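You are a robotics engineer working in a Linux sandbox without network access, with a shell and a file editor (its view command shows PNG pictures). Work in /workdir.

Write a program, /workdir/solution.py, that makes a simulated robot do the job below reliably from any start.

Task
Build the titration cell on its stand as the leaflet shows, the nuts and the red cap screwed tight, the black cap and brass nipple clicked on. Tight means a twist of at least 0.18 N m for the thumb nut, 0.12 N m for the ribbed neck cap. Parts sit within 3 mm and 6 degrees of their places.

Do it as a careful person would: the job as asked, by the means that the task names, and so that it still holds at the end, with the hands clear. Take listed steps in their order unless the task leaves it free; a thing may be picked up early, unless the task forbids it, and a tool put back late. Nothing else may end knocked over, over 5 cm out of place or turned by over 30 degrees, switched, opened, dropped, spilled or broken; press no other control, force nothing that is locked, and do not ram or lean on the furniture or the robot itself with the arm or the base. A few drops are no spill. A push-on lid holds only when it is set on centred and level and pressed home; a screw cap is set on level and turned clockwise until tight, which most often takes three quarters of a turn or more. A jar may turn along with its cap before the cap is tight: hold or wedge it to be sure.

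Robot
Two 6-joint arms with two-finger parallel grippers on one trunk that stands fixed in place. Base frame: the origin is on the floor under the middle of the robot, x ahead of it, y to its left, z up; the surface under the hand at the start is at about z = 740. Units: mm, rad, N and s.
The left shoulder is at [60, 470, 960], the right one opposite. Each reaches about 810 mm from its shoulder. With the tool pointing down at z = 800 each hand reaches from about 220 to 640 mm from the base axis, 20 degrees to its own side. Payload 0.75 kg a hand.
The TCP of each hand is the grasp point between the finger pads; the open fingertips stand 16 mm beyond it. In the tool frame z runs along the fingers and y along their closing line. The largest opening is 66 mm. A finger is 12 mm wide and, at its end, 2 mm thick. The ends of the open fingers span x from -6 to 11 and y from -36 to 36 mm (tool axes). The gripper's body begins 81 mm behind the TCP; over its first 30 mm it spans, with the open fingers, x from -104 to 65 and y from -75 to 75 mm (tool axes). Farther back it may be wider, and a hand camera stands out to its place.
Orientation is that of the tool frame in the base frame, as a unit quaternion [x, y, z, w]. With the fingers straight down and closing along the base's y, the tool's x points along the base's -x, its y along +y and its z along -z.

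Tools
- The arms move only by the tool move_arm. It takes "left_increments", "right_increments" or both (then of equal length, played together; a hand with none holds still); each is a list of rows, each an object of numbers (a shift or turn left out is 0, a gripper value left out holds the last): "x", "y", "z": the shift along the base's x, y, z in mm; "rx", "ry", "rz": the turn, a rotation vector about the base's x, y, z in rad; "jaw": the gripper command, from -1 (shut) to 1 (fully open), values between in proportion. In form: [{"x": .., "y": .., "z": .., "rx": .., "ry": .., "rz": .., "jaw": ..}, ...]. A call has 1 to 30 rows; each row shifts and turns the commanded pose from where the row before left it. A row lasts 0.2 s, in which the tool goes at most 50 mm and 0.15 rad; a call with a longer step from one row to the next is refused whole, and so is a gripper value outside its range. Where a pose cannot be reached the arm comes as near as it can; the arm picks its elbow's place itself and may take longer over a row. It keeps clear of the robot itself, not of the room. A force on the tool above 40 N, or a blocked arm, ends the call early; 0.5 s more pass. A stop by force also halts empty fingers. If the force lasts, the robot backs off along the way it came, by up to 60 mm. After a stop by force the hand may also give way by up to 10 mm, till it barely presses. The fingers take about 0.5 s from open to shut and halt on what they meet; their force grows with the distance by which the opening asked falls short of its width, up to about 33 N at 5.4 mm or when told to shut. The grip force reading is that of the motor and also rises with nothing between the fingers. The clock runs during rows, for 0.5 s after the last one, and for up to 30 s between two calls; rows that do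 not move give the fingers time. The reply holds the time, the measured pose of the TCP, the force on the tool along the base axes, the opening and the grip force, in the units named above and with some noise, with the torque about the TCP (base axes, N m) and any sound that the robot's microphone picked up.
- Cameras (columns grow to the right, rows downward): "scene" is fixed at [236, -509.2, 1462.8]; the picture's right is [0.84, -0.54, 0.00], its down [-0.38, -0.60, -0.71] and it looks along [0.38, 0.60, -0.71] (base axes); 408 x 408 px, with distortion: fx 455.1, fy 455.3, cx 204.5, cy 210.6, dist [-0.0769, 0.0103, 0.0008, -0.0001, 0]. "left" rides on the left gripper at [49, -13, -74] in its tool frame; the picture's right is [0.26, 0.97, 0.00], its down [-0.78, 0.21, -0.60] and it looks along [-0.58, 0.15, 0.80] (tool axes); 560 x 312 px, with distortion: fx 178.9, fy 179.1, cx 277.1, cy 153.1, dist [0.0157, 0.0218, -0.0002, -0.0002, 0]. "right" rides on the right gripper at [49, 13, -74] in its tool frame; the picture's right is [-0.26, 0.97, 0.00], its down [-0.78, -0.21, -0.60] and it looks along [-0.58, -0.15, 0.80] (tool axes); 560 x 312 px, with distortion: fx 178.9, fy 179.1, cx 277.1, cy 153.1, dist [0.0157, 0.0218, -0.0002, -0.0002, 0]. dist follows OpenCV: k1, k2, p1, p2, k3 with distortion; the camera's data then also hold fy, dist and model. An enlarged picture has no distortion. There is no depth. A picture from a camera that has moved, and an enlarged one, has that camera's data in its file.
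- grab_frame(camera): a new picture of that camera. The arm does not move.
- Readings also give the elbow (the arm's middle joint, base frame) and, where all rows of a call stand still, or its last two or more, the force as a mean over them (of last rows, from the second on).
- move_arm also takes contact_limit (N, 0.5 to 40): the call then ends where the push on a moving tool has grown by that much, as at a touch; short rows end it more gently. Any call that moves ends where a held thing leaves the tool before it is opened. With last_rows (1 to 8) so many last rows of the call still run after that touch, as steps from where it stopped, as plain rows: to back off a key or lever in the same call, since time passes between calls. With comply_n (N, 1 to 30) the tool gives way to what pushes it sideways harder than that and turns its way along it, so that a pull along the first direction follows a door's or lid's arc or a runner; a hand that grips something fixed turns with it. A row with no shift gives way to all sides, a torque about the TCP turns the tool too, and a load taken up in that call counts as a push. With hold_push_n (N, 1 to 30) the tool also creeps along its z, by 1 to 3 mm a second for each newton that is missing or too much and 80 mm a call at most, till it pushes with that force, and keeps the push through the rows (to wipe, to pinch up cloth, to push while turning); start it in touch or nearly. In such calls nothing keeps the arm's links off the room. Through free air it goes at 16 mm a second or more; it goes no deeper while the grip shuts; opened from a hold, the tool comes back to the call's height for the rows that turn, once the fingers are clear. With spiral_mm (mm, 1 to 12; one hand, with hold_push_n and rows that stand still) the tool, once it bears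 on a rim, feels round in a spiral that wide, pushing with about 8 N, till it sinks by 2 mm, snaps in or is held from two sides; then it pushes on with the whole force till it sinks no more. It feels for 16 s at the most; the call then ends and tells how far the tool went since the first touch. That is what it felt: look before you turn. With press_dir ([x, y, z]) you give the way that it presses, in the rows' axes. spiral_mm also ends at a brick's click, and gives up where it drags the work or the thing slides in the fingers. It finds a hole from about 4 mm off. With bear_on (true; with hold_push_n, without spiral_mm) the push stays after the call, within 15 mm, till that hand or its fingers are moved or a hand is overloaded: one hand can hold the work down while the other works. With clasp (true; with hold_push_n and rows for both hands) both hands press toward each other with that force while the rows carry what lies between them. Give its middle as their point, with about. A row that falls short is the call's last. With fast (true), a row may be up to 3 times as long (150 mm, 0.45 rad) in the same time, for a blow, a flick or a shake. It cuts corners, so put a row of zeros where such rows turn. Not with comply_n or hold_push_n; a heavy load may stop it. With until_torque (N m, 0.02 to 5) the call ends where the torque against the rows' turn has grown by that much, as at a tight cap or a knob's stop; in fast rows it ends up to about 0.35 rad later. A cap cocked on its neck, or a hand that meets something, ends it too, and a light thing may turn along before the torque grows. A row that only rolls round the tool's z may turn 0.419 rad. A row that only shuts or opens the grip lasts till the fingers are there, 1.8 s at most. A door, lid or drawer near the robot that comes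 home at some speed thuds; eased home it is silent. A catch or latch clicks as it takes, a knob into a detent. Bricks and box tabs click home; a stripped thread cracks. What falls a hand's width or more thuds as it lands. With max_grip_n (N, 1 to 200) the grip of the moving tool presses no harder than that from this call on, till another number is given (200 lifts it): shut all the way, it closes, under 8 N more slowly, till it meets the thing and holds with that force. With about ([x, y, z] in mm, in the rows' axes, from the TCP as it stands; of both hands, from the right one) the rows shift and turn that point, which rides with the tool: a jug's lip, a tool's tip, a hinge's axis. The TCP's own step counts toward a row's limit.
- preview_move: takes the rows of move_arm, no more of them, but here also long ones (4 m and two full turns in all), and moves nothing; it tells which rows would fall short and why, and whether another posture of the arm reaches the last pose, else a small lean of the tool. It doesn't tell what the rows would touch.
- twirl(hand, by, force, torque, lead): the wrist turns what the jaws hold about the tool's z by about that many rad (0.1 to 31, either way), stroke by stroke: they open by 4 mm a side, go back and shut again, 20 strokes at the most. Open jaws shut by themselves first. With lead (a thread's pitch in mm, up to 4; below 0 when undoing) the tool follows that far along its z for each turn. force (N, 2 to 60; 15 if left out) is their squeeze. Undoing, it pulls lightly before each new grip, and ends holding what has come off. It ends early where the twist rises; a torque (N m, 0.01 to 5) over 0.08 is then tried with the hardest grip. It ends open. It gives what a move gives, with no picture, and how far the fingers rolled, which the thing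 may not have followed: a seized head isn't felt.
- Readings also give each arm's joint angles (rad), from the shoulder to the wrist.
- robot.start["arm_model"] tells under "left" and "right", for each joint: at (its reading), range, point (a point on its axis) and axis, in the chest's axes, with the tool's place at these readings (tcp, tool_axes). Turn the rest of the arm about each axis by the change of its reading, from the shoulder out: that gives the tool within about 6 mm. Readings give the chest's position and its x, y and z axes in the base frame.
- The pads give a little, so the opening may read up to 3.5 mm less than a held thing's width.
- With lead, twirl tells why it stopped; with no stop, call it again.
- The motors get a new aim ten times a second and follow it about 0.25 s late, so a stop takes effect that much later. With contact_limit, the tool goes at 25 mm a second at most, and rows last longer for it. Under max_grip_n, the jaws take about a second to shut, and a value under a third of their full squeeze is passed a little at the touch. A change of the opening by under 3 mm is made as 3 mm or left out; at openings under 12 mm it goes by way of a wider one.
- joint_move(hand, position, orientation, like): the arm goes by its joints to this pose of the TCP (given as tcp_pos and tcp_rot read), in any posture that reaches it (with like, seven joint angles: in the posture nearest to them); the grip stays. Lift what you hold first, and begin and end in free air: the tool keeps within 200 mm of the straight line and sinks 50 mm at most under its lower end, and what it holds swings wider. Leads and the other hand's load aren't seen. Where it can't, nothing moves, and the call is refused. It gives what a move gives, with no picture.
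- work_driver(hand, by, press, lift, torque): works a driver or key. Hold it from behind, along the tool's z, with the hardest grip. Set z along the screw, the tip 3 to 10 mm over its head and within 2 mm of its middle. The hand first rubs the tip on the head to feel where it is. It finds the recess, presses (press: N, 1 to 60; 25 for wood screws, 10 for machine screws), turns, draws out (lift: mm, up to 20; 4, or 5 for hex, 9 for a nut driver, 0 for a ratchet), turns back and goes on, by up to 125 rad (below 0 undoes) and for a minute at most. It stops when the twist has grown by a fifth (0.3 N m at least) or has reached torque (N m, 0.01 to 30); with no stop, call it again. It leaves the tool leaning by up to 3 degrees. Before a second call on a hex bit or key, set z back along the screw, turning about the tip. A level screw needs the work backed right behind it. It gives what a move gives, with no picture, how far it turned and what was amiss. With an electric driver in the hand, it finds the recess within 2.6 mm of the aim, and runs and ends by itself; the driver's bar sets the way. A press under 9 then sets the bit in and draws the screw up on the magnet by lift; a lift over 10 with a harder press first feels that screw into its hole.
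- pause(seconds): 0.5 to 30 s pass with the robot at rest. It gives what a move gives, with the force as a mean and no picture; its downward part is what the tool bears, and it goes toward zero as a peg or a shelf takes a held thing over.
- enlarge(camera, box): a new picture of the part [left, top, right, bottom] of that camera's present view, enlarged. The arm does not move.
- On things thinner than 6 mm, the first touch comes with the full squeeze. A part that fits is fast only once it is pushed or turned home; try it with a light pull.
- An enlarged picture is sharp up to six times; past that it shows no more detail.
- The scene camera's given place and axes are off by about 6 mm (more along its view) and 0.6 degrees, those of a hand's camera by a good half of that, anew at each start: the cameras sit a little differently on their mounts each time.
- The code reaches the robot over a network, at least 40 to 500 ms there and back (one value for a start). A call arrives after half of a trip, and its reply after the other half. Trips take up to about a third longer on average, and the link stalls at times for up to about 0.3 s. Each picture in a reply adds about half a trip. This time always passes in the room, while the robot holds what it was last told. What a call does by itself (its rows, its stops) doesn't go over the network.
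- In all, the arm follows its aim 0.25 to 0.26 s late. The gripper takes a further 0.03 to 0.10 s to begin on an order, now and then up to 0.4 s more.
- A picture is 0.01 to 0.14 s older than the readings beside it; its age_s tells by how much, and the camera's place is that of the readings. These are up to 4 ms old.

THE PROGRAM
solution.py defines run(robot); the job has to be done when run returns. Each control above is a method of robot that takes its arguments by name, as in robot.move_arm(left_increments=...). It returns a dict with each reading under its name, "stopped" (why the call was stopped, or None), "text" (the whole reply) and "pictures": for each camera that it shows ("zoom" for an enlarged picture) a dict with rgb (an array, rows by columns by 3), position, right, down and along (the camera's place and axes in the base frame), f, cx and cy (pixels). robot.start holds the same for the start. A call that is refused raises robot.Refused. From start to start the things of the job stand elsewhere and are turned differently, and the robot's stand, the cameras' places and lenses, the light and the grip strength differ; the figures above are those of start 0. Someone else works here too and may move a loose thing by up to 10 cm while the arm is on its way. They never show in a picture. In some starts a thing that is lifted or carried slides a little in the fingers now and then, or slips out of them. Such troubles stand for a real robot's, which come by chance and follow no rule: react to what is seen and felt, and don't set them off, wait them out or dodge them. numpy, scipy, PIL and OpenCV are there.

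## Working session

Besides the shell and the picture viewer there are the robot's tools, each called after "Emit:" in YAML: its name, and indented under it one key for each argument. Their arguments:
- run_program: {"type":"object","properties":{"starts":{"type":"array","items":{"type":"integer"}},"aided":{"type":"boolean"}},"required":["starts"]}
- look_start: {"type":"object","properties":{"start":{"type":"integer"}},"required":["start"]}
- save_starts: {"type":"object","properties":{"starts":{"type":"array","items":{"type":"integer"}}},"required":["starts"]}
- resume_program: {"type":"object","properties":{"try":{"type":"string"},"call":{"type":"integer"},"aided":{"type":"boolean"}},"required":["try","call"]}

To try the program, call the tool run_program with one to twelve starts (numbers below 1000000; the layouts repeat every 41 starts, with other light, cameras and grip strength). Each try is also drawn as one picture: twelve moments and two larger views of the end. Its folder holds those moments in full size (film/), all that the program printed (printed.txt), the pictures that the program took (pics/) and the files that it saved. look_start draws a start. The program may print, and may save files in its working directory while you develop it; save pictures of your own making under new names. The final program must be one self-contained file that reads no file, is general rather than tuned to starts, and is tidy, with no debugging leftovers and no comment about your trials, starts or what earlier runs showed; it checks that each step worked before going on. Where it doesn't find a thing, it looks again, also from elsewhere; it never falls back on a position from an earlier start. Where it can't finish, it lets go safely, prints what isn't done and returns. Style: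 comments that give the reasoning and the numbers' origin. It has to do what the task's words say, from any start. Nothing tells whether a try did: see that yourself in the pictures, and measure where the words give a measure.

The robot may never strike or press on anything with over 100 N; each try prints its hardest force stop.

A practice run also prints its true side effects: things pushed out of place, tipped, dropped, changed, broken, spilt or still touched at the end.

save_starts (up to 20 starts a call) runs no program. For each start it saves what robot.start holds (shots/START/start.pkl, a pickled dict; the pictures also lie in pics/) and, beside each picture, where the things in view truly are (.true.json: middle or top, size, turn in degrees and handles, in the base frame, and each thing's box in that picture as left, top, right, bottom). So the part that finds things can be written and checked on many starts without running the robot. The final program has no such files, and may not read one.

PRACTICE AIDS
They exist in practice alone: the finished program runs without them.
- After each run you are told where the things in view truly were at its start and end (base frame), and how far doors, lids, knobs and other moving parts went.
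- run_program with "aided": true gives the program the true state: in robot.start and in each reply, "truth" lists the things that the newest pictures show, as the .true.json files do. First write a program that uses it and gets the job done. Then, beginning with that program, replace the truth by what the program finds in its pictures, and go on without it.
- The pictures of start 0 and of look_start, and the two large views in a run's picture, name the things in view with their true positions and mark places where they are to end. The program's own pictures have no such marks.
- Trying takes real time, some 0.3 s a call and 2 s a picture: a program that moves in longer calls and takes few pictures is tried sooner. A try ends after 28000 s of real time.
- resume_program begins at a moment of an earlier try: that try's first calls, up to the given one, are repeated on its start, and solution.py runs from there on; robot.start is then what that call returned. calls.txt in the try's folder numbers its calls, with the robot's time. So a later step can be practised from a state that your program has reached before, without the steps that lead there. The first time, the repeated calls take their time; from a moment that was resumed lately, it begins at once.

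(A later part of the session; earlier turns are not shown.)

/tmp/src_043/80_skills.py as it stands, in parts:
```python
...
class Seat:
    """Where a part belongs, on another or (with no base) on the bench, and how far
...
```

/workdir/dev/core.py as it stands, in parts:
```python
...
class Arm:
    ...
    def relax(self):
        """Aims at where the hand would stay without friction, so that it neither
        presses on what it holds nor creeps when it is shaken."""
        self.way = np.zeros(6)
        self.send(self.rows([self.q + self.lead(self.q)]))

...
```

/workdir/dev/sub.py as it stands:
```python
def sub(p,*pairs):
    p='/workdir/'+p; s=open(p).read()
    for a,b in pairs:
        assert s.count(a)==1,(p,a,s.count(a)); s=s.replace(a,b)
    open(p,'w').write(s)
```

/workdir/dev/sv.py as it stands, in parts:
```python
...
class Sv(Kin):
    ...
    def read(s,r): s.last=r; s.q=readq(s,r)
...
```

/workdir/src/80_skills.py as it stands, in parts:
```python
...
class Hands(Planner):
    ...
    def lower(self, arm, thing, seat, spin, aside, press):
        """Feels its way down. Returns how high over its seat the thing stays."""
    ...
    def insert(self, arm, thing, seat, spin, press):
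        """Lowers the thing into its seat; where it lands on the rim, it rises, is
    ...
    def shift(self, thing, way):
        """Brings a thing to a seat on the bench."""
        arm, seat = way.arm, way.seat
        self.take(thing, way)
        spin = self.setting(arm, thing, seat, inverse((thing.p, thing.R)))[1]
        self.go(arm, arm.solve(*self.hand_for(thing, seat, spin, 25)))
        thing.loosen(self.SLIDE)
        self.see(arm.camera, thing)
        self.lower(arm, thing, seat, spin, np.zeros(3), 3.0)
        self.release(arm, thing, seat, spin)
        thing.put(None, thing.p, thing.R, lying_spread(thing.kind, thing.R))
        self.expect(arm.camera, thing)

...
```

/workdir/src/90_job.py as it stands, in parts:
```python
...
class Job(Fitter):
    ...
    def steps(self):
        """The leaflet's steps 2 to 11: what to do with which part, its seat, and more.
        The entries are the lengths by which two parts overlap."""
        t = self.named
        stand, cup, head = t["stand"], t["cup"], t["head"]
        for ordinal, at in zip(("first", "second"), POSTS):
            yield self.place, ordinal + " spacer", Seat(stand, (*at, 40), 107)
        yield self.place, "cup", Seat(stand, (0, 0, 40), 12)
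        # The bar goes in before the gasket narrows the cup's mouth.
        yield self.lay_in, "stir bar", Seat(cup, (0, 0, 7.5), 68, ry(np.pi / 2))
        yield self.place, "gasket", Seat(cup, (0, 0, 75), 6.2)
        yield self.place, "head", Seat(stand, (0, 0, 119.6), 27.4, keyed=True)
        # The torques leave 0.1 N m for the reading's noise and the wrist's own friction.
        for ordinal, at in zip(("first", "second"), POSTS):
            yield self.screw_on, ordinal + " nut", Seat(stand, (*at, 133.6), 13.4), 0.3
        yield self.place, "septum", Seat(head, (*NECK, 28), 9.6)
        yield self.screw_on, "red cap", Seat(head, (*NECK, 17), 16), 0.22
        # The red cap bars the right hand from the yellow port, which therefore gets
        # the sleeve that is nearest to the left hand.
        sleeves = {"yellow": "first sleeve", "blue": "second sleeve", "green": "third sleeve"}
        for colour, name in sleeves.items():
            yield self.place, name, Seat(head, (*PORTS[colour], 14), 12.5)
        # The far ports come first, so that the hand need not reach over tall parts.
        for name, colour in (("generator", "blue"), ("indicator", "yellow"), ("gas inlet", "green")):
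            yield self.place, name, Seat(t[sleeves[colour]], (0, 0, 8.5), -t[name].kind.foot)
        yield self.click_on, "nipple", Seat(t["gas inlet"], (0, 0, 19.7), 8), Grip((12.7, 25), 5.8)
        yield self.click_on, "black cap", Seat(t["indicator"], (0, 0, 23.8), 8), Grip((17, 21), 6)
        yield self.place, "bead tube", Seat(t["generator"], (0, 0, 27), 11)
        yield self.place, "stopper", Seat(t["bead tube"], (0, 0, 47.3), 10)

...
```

View /tmp/m.png

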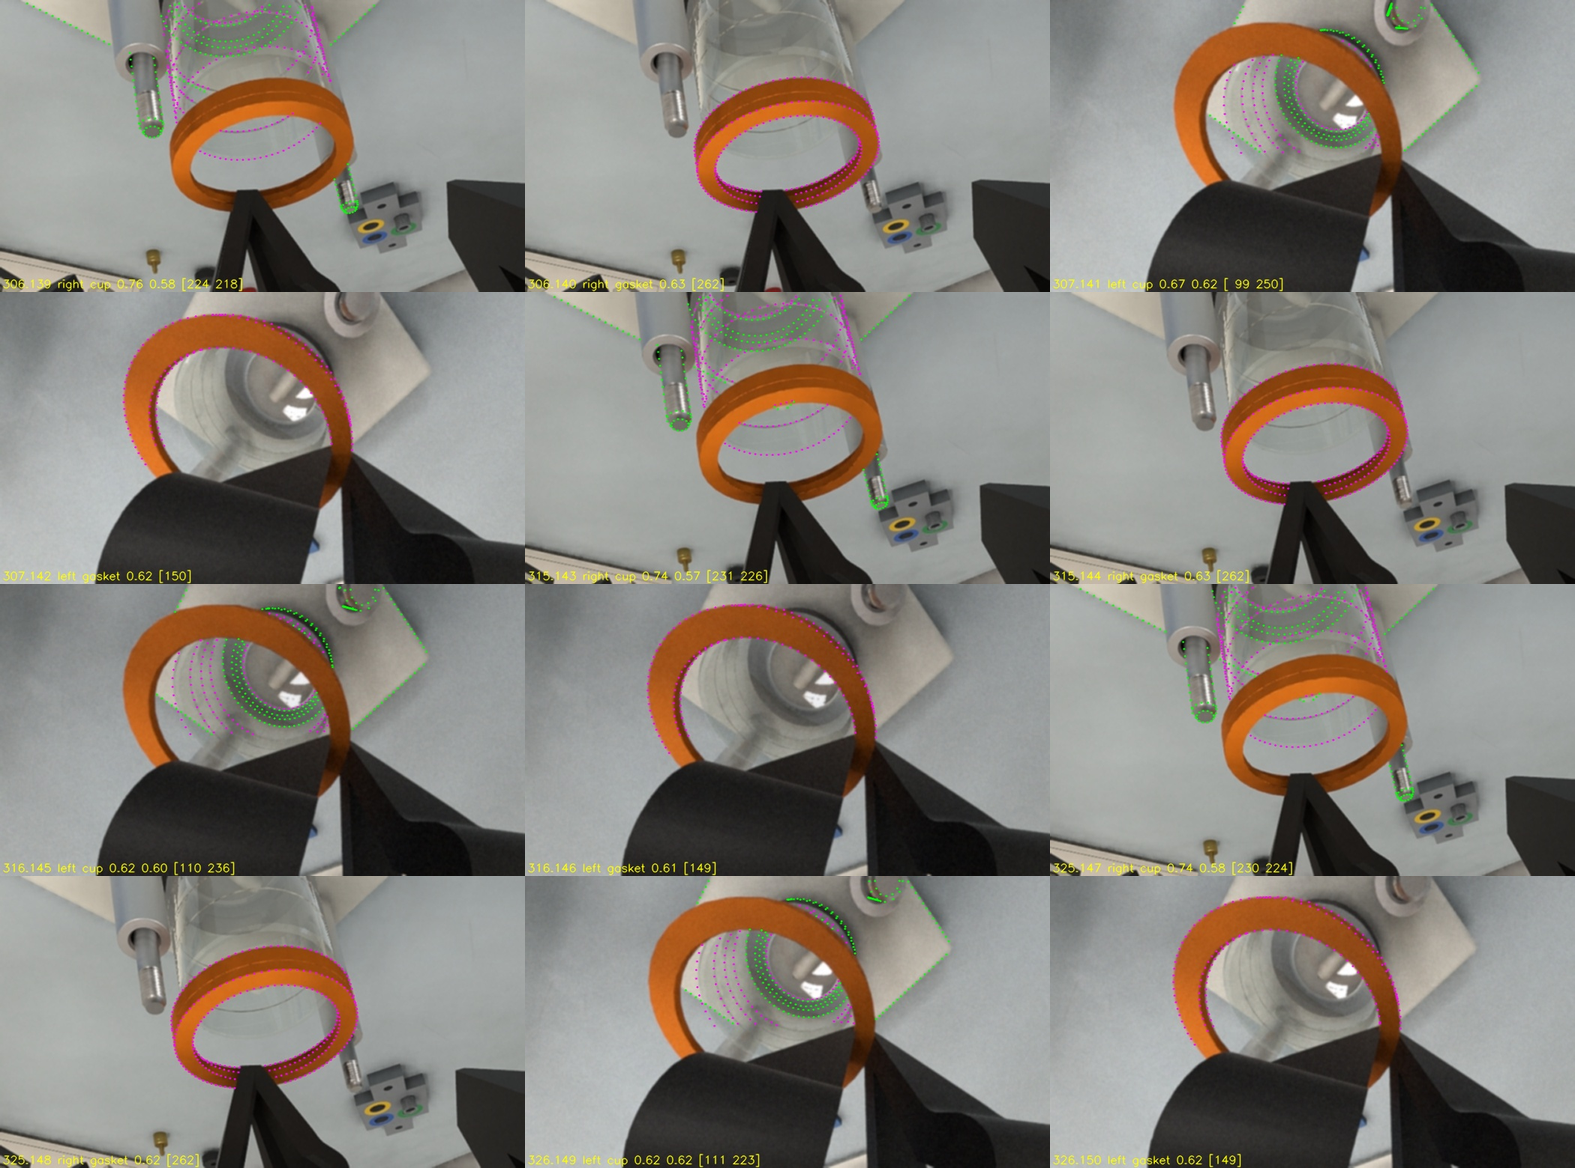

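```bash
cd /workdir && for d in runs/047_* runs/052_* runs/059_*; do python3 - $d <<'EOF'
import sys,re
L=open(sys.argv[1]+'/log.txt').read().split('\n')
out=[];on=False;last=None
for l in L:
    if 'grasped gasket' in l: out.append('G'+' '.join(l.split()[3:4])+re.findall(r'\[.*?\]',l)[0].split()[-1].strip(']').rjust(5))
    if 'SAVED gasket_over' in l: on=True
    if on and ' lower ' in l: last=l.split()[3]
    elif on and last and 'TEXT' not in l: out.append(last); last=None
    if 'SEATED gasket' in l: on=False
print(sys.argv[1][5:],' '.join(out))
EOF
done; cat src/40_arm.py
```

```text
047_start1 G6.60  0.4 0.3
047_start15 G5.90  0.4 3.5
047_start17 G5.80 -0.4 G6.70  0.2 0.1
047_start18 G6.20 -0.2 0.3
047_start19 G6.20 -0.1 0.9
047_start46 G6.50 -0.1 0.5
047_start47 G5.80  0.2 0.7
047_start48 G6.50      3.8 4.0 5.3 1.0
052_start41 G6.20 -1.2 1.4
052_start43 G5.70 -0.7 G5.70 -0.8 1.2
052_start45 G6.60 -0.3 1.1
052_start48 G6.50 -1.2 1.1
052_start49 G6.30  0.9 G5.70 -0.8 G5.50 -1.8 G2.70 -0.5 G3.00  1.4 -5.0
052_start51 G5.50 -1.5 G5.90      -0.1
052_start52 G6.60 -0.5 G6.90 -2.2 2.2
052_start53 G7.00 -1.5 3.4
052_start54 G6.50 -0.9 1.0
052_start57 G6.80 -1.1 1.5 G6.60 -1.1 -0.1
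059_start41 G5.60 -0.1 G6.40  0.4 2.5
059_start48 G6.70 -0.1 G6.70 -0.9 3.7 4.5 4.9 3.7
059_start54 
059_start56 G5.50  0.4 2.5
059_start59 G6.00 -1.1 G5.60      4.0 4.4 4.1 4.1 5.8 4.0 5.6 4.2 4.4 4.5 4.1 4.5 4.1 6.4 3.9 4.0 4.1 4.4 4.5 4.0 4.3 4.5 4.6 3.9 4.0 3.9 3.7
059_start60 
059_start83 G6.70 -0.7 G6.50  0.7 2.4
059_start88 G6.50  0.5 G6.50 -0.7 3.4


# ----------------------------------------------------------------------------
# The arms.
# ----------------------------------------------------------------------------

# Link lengths and the upper arm's crook, as they follow from the joints'
# points in robot.start["arm_model"].
UPPER_ARM, FOREARM, HAND, CROOK = 305.85, 300.0, 199.8, 0.19597
OPENING = 66.0

# How far the real hand may be from the readings. The task's "2 to 6 degrees"
# are mostly fixed offsets of the joints; then come bending under the arm's
# weight (rad per N m) and the shoulder's place and lean.
ARM_SPREAD = [0.035] * 6 + [0, 3e-4, 5e-4, 5e-3, 5e-3, 0] + [2, 2, 2, 0.004, 0.004, 0]
# What that model leaves over; it is new after about 100 mm of travel.
SLACK_SPREAD = [0.25] * 3 + [0.0015] * 3

# A joint stops short of its aim: it sags (rad per N m of weight), and its
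# friction holds it back against the way it moves (rad, and rad per N m).
# These are first guesses; Arm.lag learns the rest from the readings.
SAG = np.array([0, -2.4, -1.3, -15, 0, 0]) / 1000
DRAG = np.array([2.6, 7.0, 7.5, 2.0, 3.0, 3.0]) / 1000
LOAD_DRAG = np.array([0, 1.2, 0, 0, 0, 0]) / 1000
# The joints' stiffness (N m per rad), from their lag while the hand presses.
STIFFNESS = np.array([180, 250, 550, 25, 40, 19])


class Arm:
    """Steers the real hand, not the command, and is the frame of that hand."""
    parent = None
    rides_on = Frame.rides_on
    point = Frame.point

    def __init__(self, robot, belief, side):
        self.robot, self.side, self.sign = robot, side, 1 if side == "right" else -1
        model = robot.start["arm_model"][side]
        self.shoulder = np.add(model["point"][1], robot.start["chest position"])
        self.limits = np.delete(model["range"], 2, 0)      # the third joint is a dummy
        # Near a straight wrist its two rolls race each other, and the hand strays
        # from its readings by degrees. The wrist is therefore kept bent one way.
        self.limits[4, 0] = 0.31
        self.q = np.delete(model["at"], 2)
        self.gap, self.force = robot.start[side + "_finger_gap"], np.zeros(3)
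        self.errors = np.zeros(len(ARM_SPREAD) + len(SLACK_SPREAD))
        belief.enlist(self, ARM_SPREAD + SLACK_SPREAD)
        self.way, self.lag = np.ones(6), np.zeros((2, 6))
        self.aim = self.command = self.other = None
        self.held = 0.0      # the opening with which it holds a thing
        self.shut = self.snapped = False

    # --- kinematics ---

    def chain(self, q):
        """The hand's pose, and each joint's axis and a point on it."""
        swung = rz(self.sign * q[0])
        elbow = self.shoulder + swung @ ry(q[1] + CROOK)[:, 2] * UPPER_ARM
        fore = swung @ ry(q[1] + q[2])
        wrist = elbow + fore[:, 2] * FOREARM
        rolled = fore @ rz(self.sign * q[3])
        R = rolled @ ry(q[4]) @ rz(self.sign * q[5])
        axes = np.array([self.sign * EZ, swung[:, 1], swung[:, 1],
                         self.sign * fore[:, 2], rolled[:, 1], self.sign * R[:, 2]])
        pivots = np.array([self.shoulder, self.shoulder, elbow, wrist, wrist, wrist])
        return wrist + R[:, 2] * HAND, R, axes, pivots

    def rates(self, q):
        p, _, axes, pivots = self.chain(q)
        return np.vstack([np.cross(axes, p - pivots).T, axes.T])

    def weight(self, q):
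        """Torque of the arm's weight at each joint (N m), from rough masses (kg)."""
        _, R, axes, pivots = self.chain(q)
        shoulder, elbow, wrist = pivots[1:4]
        places = np.array([(shoulder + elbow) / 2, (elbow + wrist) / 2, wrist, wrist + 80 * R[:, 2]])
        masses = np.array([1.2, 1.0, 0.4, 0.9]) * (np.arange(6)[:, None] <= [1, 2, 3, 5])
        moments = masses @ places - masses.sum(1)[:, None] * pivots
        return -9.81e-3 * (moments[:, 1] * axes[:, 0] - moments[:, 0] * axes[:, 1])

    def bent(self, q):
        return q + self.errors[:6] + self.errors[6:12] * self.weight(q)

    def pose(self, q=None):
        """Where the real hand is at these readings."""
        p, R, _, _ = self.chain(self.bent(self.q if q is None else q))
        W, e = turn(self.errors[15:18]), self.errors
        return self.shoulder + W @ (p - self.shoulder) + e[12:15] + e[18:21], turn(e[21:]) @ W @ R

    def solve(self, p, R):
        """The readings at which the real hand has this pose; None if out of reach."""
        W, e = turn(self.errors[15:18]), self.errors
        R = W.T @ turn(-e[21:]) @ R
        wrist = (p - e[12:15] - e[18:21] - self.shoulder) @ W - R[:, 2] * HAND
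        cos = (wrist @ wrist - UPPER_ARM ** 2 - FOREARM ** 2) / (2 * UPPER_ARM * FOREARM)
        # Nearly straight, the elbow answers a mm with a degree; folded up, the
        # hand comes too near the upper arm and the trunk.
        if not -0.75 < cos < 0.985:
            return None
        bend = np.arccos(cos)
        rise = (np.arctan2(norm(wrist[:2]), wrist[2])
                - np.arctan2(FOREARM * np.sin(bend), UPPER_ARM + FOREARM * cos))
        M = (rz(bearing(wrist)) @ ry(rise + bend)).T @ R
        q = np.array([self.sign * bearing(wrist), rise - CROOK, bend + CROOK,
                      self.sign * bearing(M[:, 2]), lean(M), self.sign * np.arctan2(M[2, 1], -M[2, 0])])
        q = q - (self.bent(q) - q)
        return q if ((q > self.limits[:, 0] + 0.03) & (q < self.limits[:, 1] - 0.03)).all() else None

    def strain(self, q):
        """How awkward a posture is, counted like mm of clearance: a nearly straight elbow
        or wrist, a forearm rolled over, and most of all a joint with no way left to go."""
        if q is None:
            return np.inf
        bend, spare = q[2] - CROOK, np.minimum(q - self.limits[:, 0], self.limits[:, 1] - q).min()
        return (12 * max(0, 0.65 - bend) + 10 * max(0, 0.55 - q[4]) + 0.5 * abs(q[3])
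                + 80 * max(0, 0.35 - bend, 0.13 - spare))

    def jacobian(self, about):
        J = np.zeros((6, len(self.belief.cov)))
        p = self.pose()[0]
        at_hand = twist_map(p, np.eye(3), about)
        joints = at_hand @ self.rates(self.bent(self.q))
        J[:, self.states] = np.hstack([joints, joints * self.weight(self.q),
                                       twist_map(self.shoulder, np.eye(3), about), at_hand])
        return J

    def absorb(self, change):
        self.errors += change

    def bodies(self, q=None):
        """Its two fingers, its palm and its two links."""
        q = self.q if q is None else q
        (p, R), joints = self.pose(q), self.chain(self.bent(q))[3][1:4]
        return ([Body([FINGER], p + s * R[:, 1] * self.gap / 2, R * [1, s, 1]) for s in (1, -1)] + [Body(PALM, p, R)]
                + [Body([LINK], a, swing(EZ, unit(b - a))) for a, b in zip(joints, joints[1:])])

    def sharpened(self, q, p, R=None):
        """Joint readings come in whole mrad; a pose read with them is finer."""
        p0, R0, _, _ = self.chain(q)
        J = self.rates(q)
        A, b = [np.eye(6) / 4e-4, J[:3] / 0.08], [np.zeros(6), (p - p0) / 0.08]
        if R is not None:
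            A, b = [np.eye(6) / 4e-3, J[:3] / 0.05, J[3:] / 2e-4], [b[0], (p - p0) / 0.05, rotvec(R @ R0.T) / 2e-4]
        return q + np.linalg.lstsq(np.vstack(A), np.concatenate(b), rcond=None)[0]

    def note(self, reply):
        q = self.sharpened(np.delete(reply[self.side + "_joint angles"], 2), reply[self.side + "_tcp_pos"])
        keep = np.exp(-norm(self.rates(q) @ (q - self.q) * [1, 1, 1, 200, 200, 200]) / 100)
        self.belief.fade(slice(self.states.stop - 6, self.states.stop), keep, SLACK_SPREAD)
        self.errors[18:] *= keep
        self.q, self.gap = q, reply[self.side + "_finger_gap"]
        self.force = np.array(reply.get(self.side + "_mean force", reply[self.side + "_ft_force"]))

    # --- motion ---

    def call(self, name, **arguments):
        try:
            reply = getattr(self.robot, name)(**arguments)
        except self.robot.Refused as refusal:
            raise Hitch("the robot refused a move: %s" % refusal)
        self.note(reply)
        self.other.note(reply)
        self.snapped |= "snap" in reply["text"]
        return reply

    def lead(self, q, push=np.zeros(3)):
        """By how much the aim has to be ahead for the joints to come to q and push so.
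        A goal beyond what the hand touches would not do for a push: the shoulder
        stays behind, the wrist goes on, and the push is askew."""
        weight = self.weight(q)
        return (SAG * weight + self.way * (DRAG + LOAD_DRAG * abs(weight))
                + (self.lag[0] * (1 - self.way) + self.lag[1] * (1 + self.way)) / 2
                + push @ self.rates(q)[:3] / 1000 / STIFFNESS)

    def relax(self):
        """Aims at where the hand would stay without friction, so that it neither
        presses on what it holds nor creeps when it is shaken."""
        self.way = np.zeros(6)
        self.send(self.rows([self.q + self.lead(self.q)]))

    def anchor(self):
        """Rows only add to the command, which no reading gives. A joint move to where
        the hand is makes the command known; where that fails, the reading is near it.
        An elbow that has snapped through is bent back on the way."""
        self.aim = self.q + self.lead(self.q) + max(CROOK + 0.15 - self.q[2], 0) * np.array([0, -0.5, 1, 0, -0.5, 0])
        p, R, _, _ = self.chain(self.aim)
        try:
            failed = self.call("joint_move", hand=self.side, position=p.tolist(), like=np.insert(self.aim, 2, 0).tolist(),
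                               orientation=Rotation.from_matrix(R).as_quat().tolist())["stopped"]
        except Hitch:
            failed = True
        self.aim = self.q if failed else self.aim
        self.command = self.chain(self.aim)[:2]

    def rows(self, aims, most=0.13):
        """Rows through these joint aims, split to stay under 50 mm and `most` rad."""
        rows = []
        for aim in aims:
            steps = np.array([self.rates(q) @ (aim - self.aim) for q in (self.aim, (self.aim + aim) / 2, aim)])
            count = 1 + int(max(norm(steps[:, :3]).max() / 42, norm(steps[:, 3:]).max() / most))
            for q in np.linspace(self.aim, aim, count + 1)[1:]:
                (p, R, _, _), (p0, R0) = self.chain(q), self.command
                # Rounded as the robot rounds them, or the command would drift.
                shift, spin = (p - p0).round(1), (rotvec(R @ R0.T) / DEG).round(2) * DEG
                self.command = p0 + shift, turn(spin) @ R0
                rows.append(dict(zip(("x", "y", "z", "rx", "ry", "rz"), np.r_[shift, spin].tolist())))
            self.aim = aim
        return rows

    def send(self, rows, **options):
        for first in range(0, len(rows), 30):
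            reply = self.call("move_arm", **{self.side + "_increments": rows[first:first + 30]}, **options)
            reply["stopped"] = reply["stopped"] or "out of reach" in reply["text"]
            if reply["stopped"]:
                self.anchor()
                break
        if self.gap < min(0.5 * self.held, 2.5):
            self.held = 0.0
            raise Hitch("it slipped out of the %s hand" % self.side)
        return reply

    def follow(self, path, learn=0.6, jaw=None, push=np.zeros(3)):
        """Through these readings, one to a row, with friction allowed for."""
        aims, last = [], self.q
        for q in path:
            self.way = np.where(abs(q - last) > 5e-4, np.sign(q - last), self.way)
            aims.append(q + self.lead(q, push))
            last = q
        rows = self.rows(aims)
        if jaw is not None and not self.held:
            rows[0]["jaw"], self.shut = float(2 * jaw / OPENING - 1), False
        if self.send(rows)["stopped"]:
            raise Hitch("the %s arm was stopped on its way" % self.side)
        # Each aim also has some chance error, so only a share of a miss is learnt.
        miss = learn * np.clip(path[-1] - self.q, -0.02, 0.02)
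        self.lag = np.clip(self.lag + miss * (0.75 + np.outer([-0.25, 0.25], self.way)), -0.05, 0.05)

    def bear(self, q, force):
        """Pushes straight down from q."""
        return self.send(self.rows([q + self.lead(q, -force * EZ)]))

    def roll(self, to, step, **options):
        """Turns the last joint alone, `step` rad to a row; the others rest on their friction."""
        return self.send(self.rows([np.r_[self.aim[:5], self.sign * to]], step), **options)

    def joint_path(self, start, goal, step=30):
        """Evenly in the joints, about `step` mm to a row."""
        change = goal - start
        span = max(norm(self.rates((start + goal) / 2)[:3] @ change), abs(change).max() * 250)
        return list(np.linspace(start, goal, 2 + int(span / step))[1:])

    def line(self, start, goal, step=10):
        """Straight from one pose to another; None if some of it is out of reach."""
        shift, spin = goal[0] - start[0], rotvec(goal[1] @ start[1].T)
        count = 1 + int(max(norm(shift), norm(spin) * 150) / step)
        path = [self.solve(start[0] + k * shift, turn(k * spin) @ start[1])
                for k in np.arange(1, count + 1) / count]
        return None if any(q is None for q in path) else path

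    def eased(self, path):
        """The same path with its last step drawn out, so that nothing overshoots."""
        before = path[-2] if len(path) > 1 else self.q
        return path[:-1] + [before + k * (path[-1] - before) for k in (0.6, 0.9, 1)]

    def jaw(self, opening):
        self.held, self.shut = 0.0, not opening
        self.send([{"jaw": float(2 * opening / OPENING - 1)}, {}])

    def let_go(self):
        if self.shut:
            self.jaw(min(self.gap + 10, OPENING))
```

```bash
cd /workdir && grep -h -B2 "SEATED bar" runs/052_*/log.txt runs/059_*/log.txt | grep -v "^--" | grep -E "stir bar|SEATED" | cut -c1-110 | head -40
```

```text
265.109 left stir bar 0.68 0.61 [ 73 629] d [ 0.7 -0.8  0.2] [-0.1 -0.1  0.3] 0.57s
265 SEATED bar [0.7 0.4 7.5] 0.30
282.123 left stir bar 0.57 0.69 [ 73 639] d [ 0.5 -1.3  0.1] [-0.1 -0.  -2.9] 0.60s
282 SEATED bar [0.9 0.2 7.5] -2.86
255.106 left stir bar 0.61 0.63 [ 73 628] d [-0.3  2.4  0.2] [-0.1 -0.   0.7] 1.42s
255 SEATED bar [-1.8  0.1  7.5] 0.72
267.120 right stir bar 0.46 0.59 [ 73 643] d [ 1.7 -8.4  0.2] [  0.1   0.  -16.9] 0.58s
267 SEATED bar [10.5  1.7  7.5] -16.89
298.138 left stir bar 0.57 0.66 [ 74 614] d [-0.8  3.1  0.1] [-0.   0.1  0.5] 0.19s
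298 SEATED bar [-2.8 -0.3  7.5] 0.48
286.108 left stir bar 0.56 0.70 [ 73 628] d [ 0.4 -2.3  0.1] [-0.1 -0.   0.5] 0.45s
286 SEATED bar [ 1.9 -0.2  7.5] 0.54
256.100 left stir bar 0.58 0.69 [ 73 633] d [0.6 2.1 0.1] [-0.1 -0.  -0.5] 0.74s
256 SEATED bar [-1.6  0.3  7.5] -0.52
262.111 right stir bar 0.54 0.67 [ 74 633] d [ 0.2 -0.4  0.1] [ 0.2 -0.  -0.2] 0.89s
262 SEATED bar [1.3 0.3 7.5] -0.18
262.120 left stir bar 0.68 0.67 [ 72 623] d [ 1.1 -7.4  0.3] [-0.1 -0.  -6.8] 0.80s
262 SEATED bar [6.6 3.7 7.5] -6.80
260.127 left stir bar 0.68 0.70 [ 73 619] d [-0.2  2.4  0.2] [-0.   0.1  0.3] 0.45s
260 SEATED bar [-2.3 -0.1  7.5] 0.29
264.114 left stir bar 0.69 0.61 [ 73 617] d [-0.  -2.3  0.1] [-0.1 -0.   0.7] 0.28s
264 SEATED bar [3.5 0.2 7.5] 0.71
289.120 right stir bar 0.59 0.60 [ 73 614] d [0.4 3.5 0.1] [0.1 0.1 1. ] 0.60s
289 SEATED bar [-3.8  0.7  7.5] 1.04
250.88 left stir bar 0.62 0.68 [ 73 605] d [ 0.5  0.5 -0.3] [ 0.   0.1 -1.9] 0.61s
250 SEATED bar [0.7 1.  7.5] -1.88
268.126 right stir bar 0.60 0.67 [ 73 616] d [ 0.3  2.5 -0. ] [ 0.1 -0.   0.3] 0.93s
268 SEATED bar [-2.8  0.2  7.5] 0.30
391.162 left stir bar 0.61 0.65 [ 73 627] d [ 0.7 -1.9  0. ] [-0.   0.   0.4] 0.25s
391 SEATED bar [2.8 0.3 7.5] 0.39
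266.114 right stir bar 0.57 0.68 [ 74 620] d [ 1.1 -0.3  0.2] [ 0.1  0.1 -0.2] 1.39s
266 SEATED bar [0.5 1.1 7.5] -0.19
```

```bash
cd /workdir && cat src/10_geometry.py | head -60; cat src/30_belief.py; cat dev/build.py dev/sm.py
```

```text
import collections
import contextlib
import itertools

import cv2
import numpy as np
from scipy.spatial import ConvexHull
from scipy.spatial.transform import Rotation

EX, EY, EZ = np.eye(3)
DEG = np.pi / 180


class Trouble(Exception):
    """The job cannot go on; the text says why."""


class Hitch(Trouble):
    """Something went otherwise than planned, which calls for a new look and a new try."""


# ----------------------------------------------------------------------------
# Geometry. Lengths are in mm and angles in rad; a pose is a pair (p, R).
# ----------------------------------------------------------------------------

def norm(v):
    return np.linalg.norm(v, axis=-1)


def unit(v):
    v = np.asarray(v, float)
    return v / np.maximum(norm(v), 1e-12)[..., None]


def wrap(angle):
    return (angle + np.pi) % (2 * np.pi) - np.pi


def turn(w):
    """The rotation matrix of a rotation vector."""
    return cv2.Rodrigues(np.asarray(w, float))[0]


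def rotvec(R):
    return Rotation.from_matrix(R).as_rotvec()


def ry(angle):
    c, s = np.cos(angle), np.sin(angle)
    return np.array([[c, 0, s], [0, 1, 0], [-s, 0, c]])


def rz(angle):
    c, s = np.cos(angle), np.sin(angle)
    return np.array([[c, -s, 0], [s, c, 0], [0, 0, 1]])


def bearing(v):
    return np.arctan2(v[1], v[0])



# ----------------------------------------------------------------------------
# What is known, and how well. One Kalman filter holds the errors of the arms'
# readings, of the cameras' mounts and of the place of every thing, so that
# each picture both finds things and calibrates the robot.
# ----------------------------------------------------------------------------

class Belief:
    def __init__(self):
        self.cov = np.zeros((0, 0))
        self.owners = []

    def enlist(self, owner, spread):
        first = len(self.cov)
        owner.belief, owner.states = self, slice(first, first + len(spread))
        self.cov = np.pad(self.cov, (0, len(spread)))
        self.owners.append(owner)
        self.reset(owner.states, spread)

    def reset(self, states, spread):
        self.fade(states, 0.0, spread)

    def fade(self, states, keep, spread):
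        """Keeps a share of what is known of these states; the rest is new chance."""
        self.cov[states] *= keep
        self.cov[:, states] *= keep
        self.cov[states, states] += (1 - keep ** 2) * np.diag(np.square(spread))

    def update(self, A, prior, found, information):
        """The quantities A x, whose covariance was `prior`, came out as
        `found` in a fit that added this much information."""
        gain = np.linalg.solve(prior, A @ self.cov).T
        after = np.linalg.inv(np.linalg.inv(prior) + information)
        change = gain @ found
        self.cov -= gain @ (prior - after) @ gain.T
        self.cov = (self.cov + self.cov.T) / 2
        for owner in self.owners:
            owner.absorb(change[owner.states])


class Frame:
    """A pose in a parent's axes; its six states are a shift and a turn."""

    def __init__(self, belief, parent, p, R, spread):
        self.parent, self.p, self.R = parent, np.array(p, float), np.array(R, float)
        belief.enlist(self, spread)

    def base(self):
        return self.parent.pose() if self.parent else (np.zeros(3), np.eye(3))

    def pose(self):
        p, R = self.base()
        return p + R @ self.p, R @ self.R

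    def point(self, *local):
        p, R = self.pose()
        return p + R @ local

    def jacobian(self, about):
        """How the states shift the point `about` of this frame, and turn it."""
        J = self.parent.jacobian(about) if self.parent else np.zeros((6, len(self.belief.cov)))
        p, R = self.base()
        J[:, self.states] += twist_map(p + R @ self.p, R, about)
        return J

    def absorb(self, change):
        self.p, self.R = self.p + change[:3], turn(change[3:]) @ self.R

    def put(self, parent, p, R, spread):
        self.parent, self.p, self.R = parent, np.array(p, float), np.array(R, float)
        self.belief.reset(self.states, spread)

    def hand_to(self, parent, spread):
        """Stays where it is, but goes with another parent from now on."""
        (p, R), (p0, R0) = self.pose(), parent.pose()
        self.put(parent, (p - p0) @ R0, R0.T @ R, spread)

    def loosen(self, spread):
        self.belief.cov[self.states, self.states] += np.diag(np.square(spread))

    def supports(self):
        """Itself, what it rests on, and so on down to the bench."""
        return [self] + (self.parent.supports() if self.parent else [])

    def rides_on(self, other):
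        return self is other or (self.parent is not None and self.parent.rides_on(other))


class Body:
    """Solids at a pose."""

    def __init__(self, solids, p, R):
        self.solids, self.p, self.R = solids, p, R
        self.corners = np.vstack([s.corners for s in solids]) @ R.T + p
        low, high = self.corners.min(0), self.corners.max(0)
        self.middle, self.size = (low + high) / 2, norm(high - low) / 2

    def moved(self, twist, about):
        W = turn(twist[3:])
        return Body(self.solids, about + W @ (self.p - about) + twist[:3], W @ self.R)

    def local(self, P):
        return (P - self.p) @ self.R

    def edges(self, eye, step):
        found = [s.edges(self.local(eye), step) for s in self.solids if s.drawn]
        P, T, N = (np.vstack(a) @ self.R.T for a in zip(*found))
        return P + self.p, T, N

    def hides(self, eye, P):
        hidden = np.zeros(len(P), bool)
        near = np.flatnonzero(norm(np.cross(unit(P - eye), self.middle - eye)) < self.size)
        for solid in self.solids if len(near) else ():
            hidden[near] |= solid.hides(self.local(eye), self.local(P[near]))
        return hidden

    def clearance(self, P, far):
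        """The least distance to the points, or `far` if that is less."""
        Q = self.local(P[norm(P - self.middle) < self.size + far])
        for solid in self.solids if len(Q) else ():
            near = ((Q > solid.corners.min(0) - far) & (Q < solid.corners.max(0) + far)).all(1)
            if near.any():
                far = min(far, solid.distance(Q[near]).min())
        return far


class Thing(Frame):
    """A thing of the job. Its home is the pocket or hole that it comes from, if any."""

    def __init__(self, belief, name, kind, home):
        super().__init__(belief, None, np.zeros(3), np.eye(3), np.zeros(6))
        self.name, self.kind, self.home = name, kind, home

    def body(self):
        return Body(self.kind.solids, *self.pose())
import glob,sys,re
def text(upto='99'):
    return ''.join(open(f).read() for f in sorted(glob.glob('/workdir/src/*.py')) if f.split('/')[-1][:2]<=upto)
def final():
    return ''.join(l for l in text().splitlines(True) if not re.match(r'\s*self\.(log|save)\(',l))
if __name__=='__main__':
    open('/workdir/dev/core.py','w').write(text())
    if len(sys.argv)>1: open('/workdir/solution.py','w').write(final()); compile(final(),'solution.py','exec')
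import sys,glob,re
for d in sorted(glob.glob('/workdir/runs/%s*'%sys.argv[1]),key=lambda d:(d.split('/')[-1][:3],int(d.split('start')[-1]))):
    last=None; out=[]; notes=[]; tw=[]; plan=None
    for l in open(d+'/log.txt'):
        w=l.split()
        if not w: continue
        if 'SAVED' in l and '_over' not in l and w[2]!='lost':
            n=int(w[0]); c=n-(last or n); last=n
            usual={'first_nut':105,'second_nut':105,'red_cap':85,'nipple':70,'black_cap':70,'stir_bar':75}.get(w[2],52)
            if c>usual or notes: out.append('%s@%d(%d)%s'%(w[2],n,c,' '+'; '.join(notes) if notes else ''))
            notes=[]
        elif re.search(r' (AGAIN|LOST|FAILED|NOTE)',l): notes.append(' '.join(w)[:70].replace(' Traceback (most recent call last):',''))
        elif 'SEATED bar' in l: notes.append(l.split('SEATED')[1].strip())
        elif ' twist ' in l: tw.append(w[2])
        elif ' turned ' in l and tw: notes.append('T'+str(max(tw))+'/%d'%len(tw)); tw=[]
        elif 'TEXT' in l and not re.search('torque grew|heard: snap$|stops so far',l.strip()): notes.append(' '.join(w)[:70]) if sum('TEXT' in x for x in notes)<2 else None
        elif ' plan ' in l and (l.count('(')!=1 or '(-' in l): notes.append(' '.join(w[1:]).replace("'",'').replace(', ',','))
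    print(d.split('/')[-1],' | '.join(out))
```

```bash
cd /workdir && cat > /tmp/e.py <<'EOF'
import sys; sys.path.insert(0,'dev')
from sub import sub
sub('src/90_job.py',
('''        yield self.place, "gasket", Seat(cup, (0, 0, 75), 6.2)
''','''        # The gasket's skirt is 6 deep; with 2 of that round the cup, a fingertip may land on the rim.
        yield self.place, "gasket", Seat(cup, (0, 0, 75), 7.3)
'''))
sub('src/80_skills.py',
('''        self.lower(arm, thing, seat, spin, np.zeros(3), 3.0)
        self.release''','''        self.lower(arm, thing, seat, spin, np.zeros(3), 3.0)
        arm.relax()
        self.release'''))
EOF
python3 /tmp/e.py; python3 dev/build.py; cat solution.py
```

```text
import sys; sys.path.insert(0,'/workdir/dev')
from go import *
def run(robot): go(robot)
```

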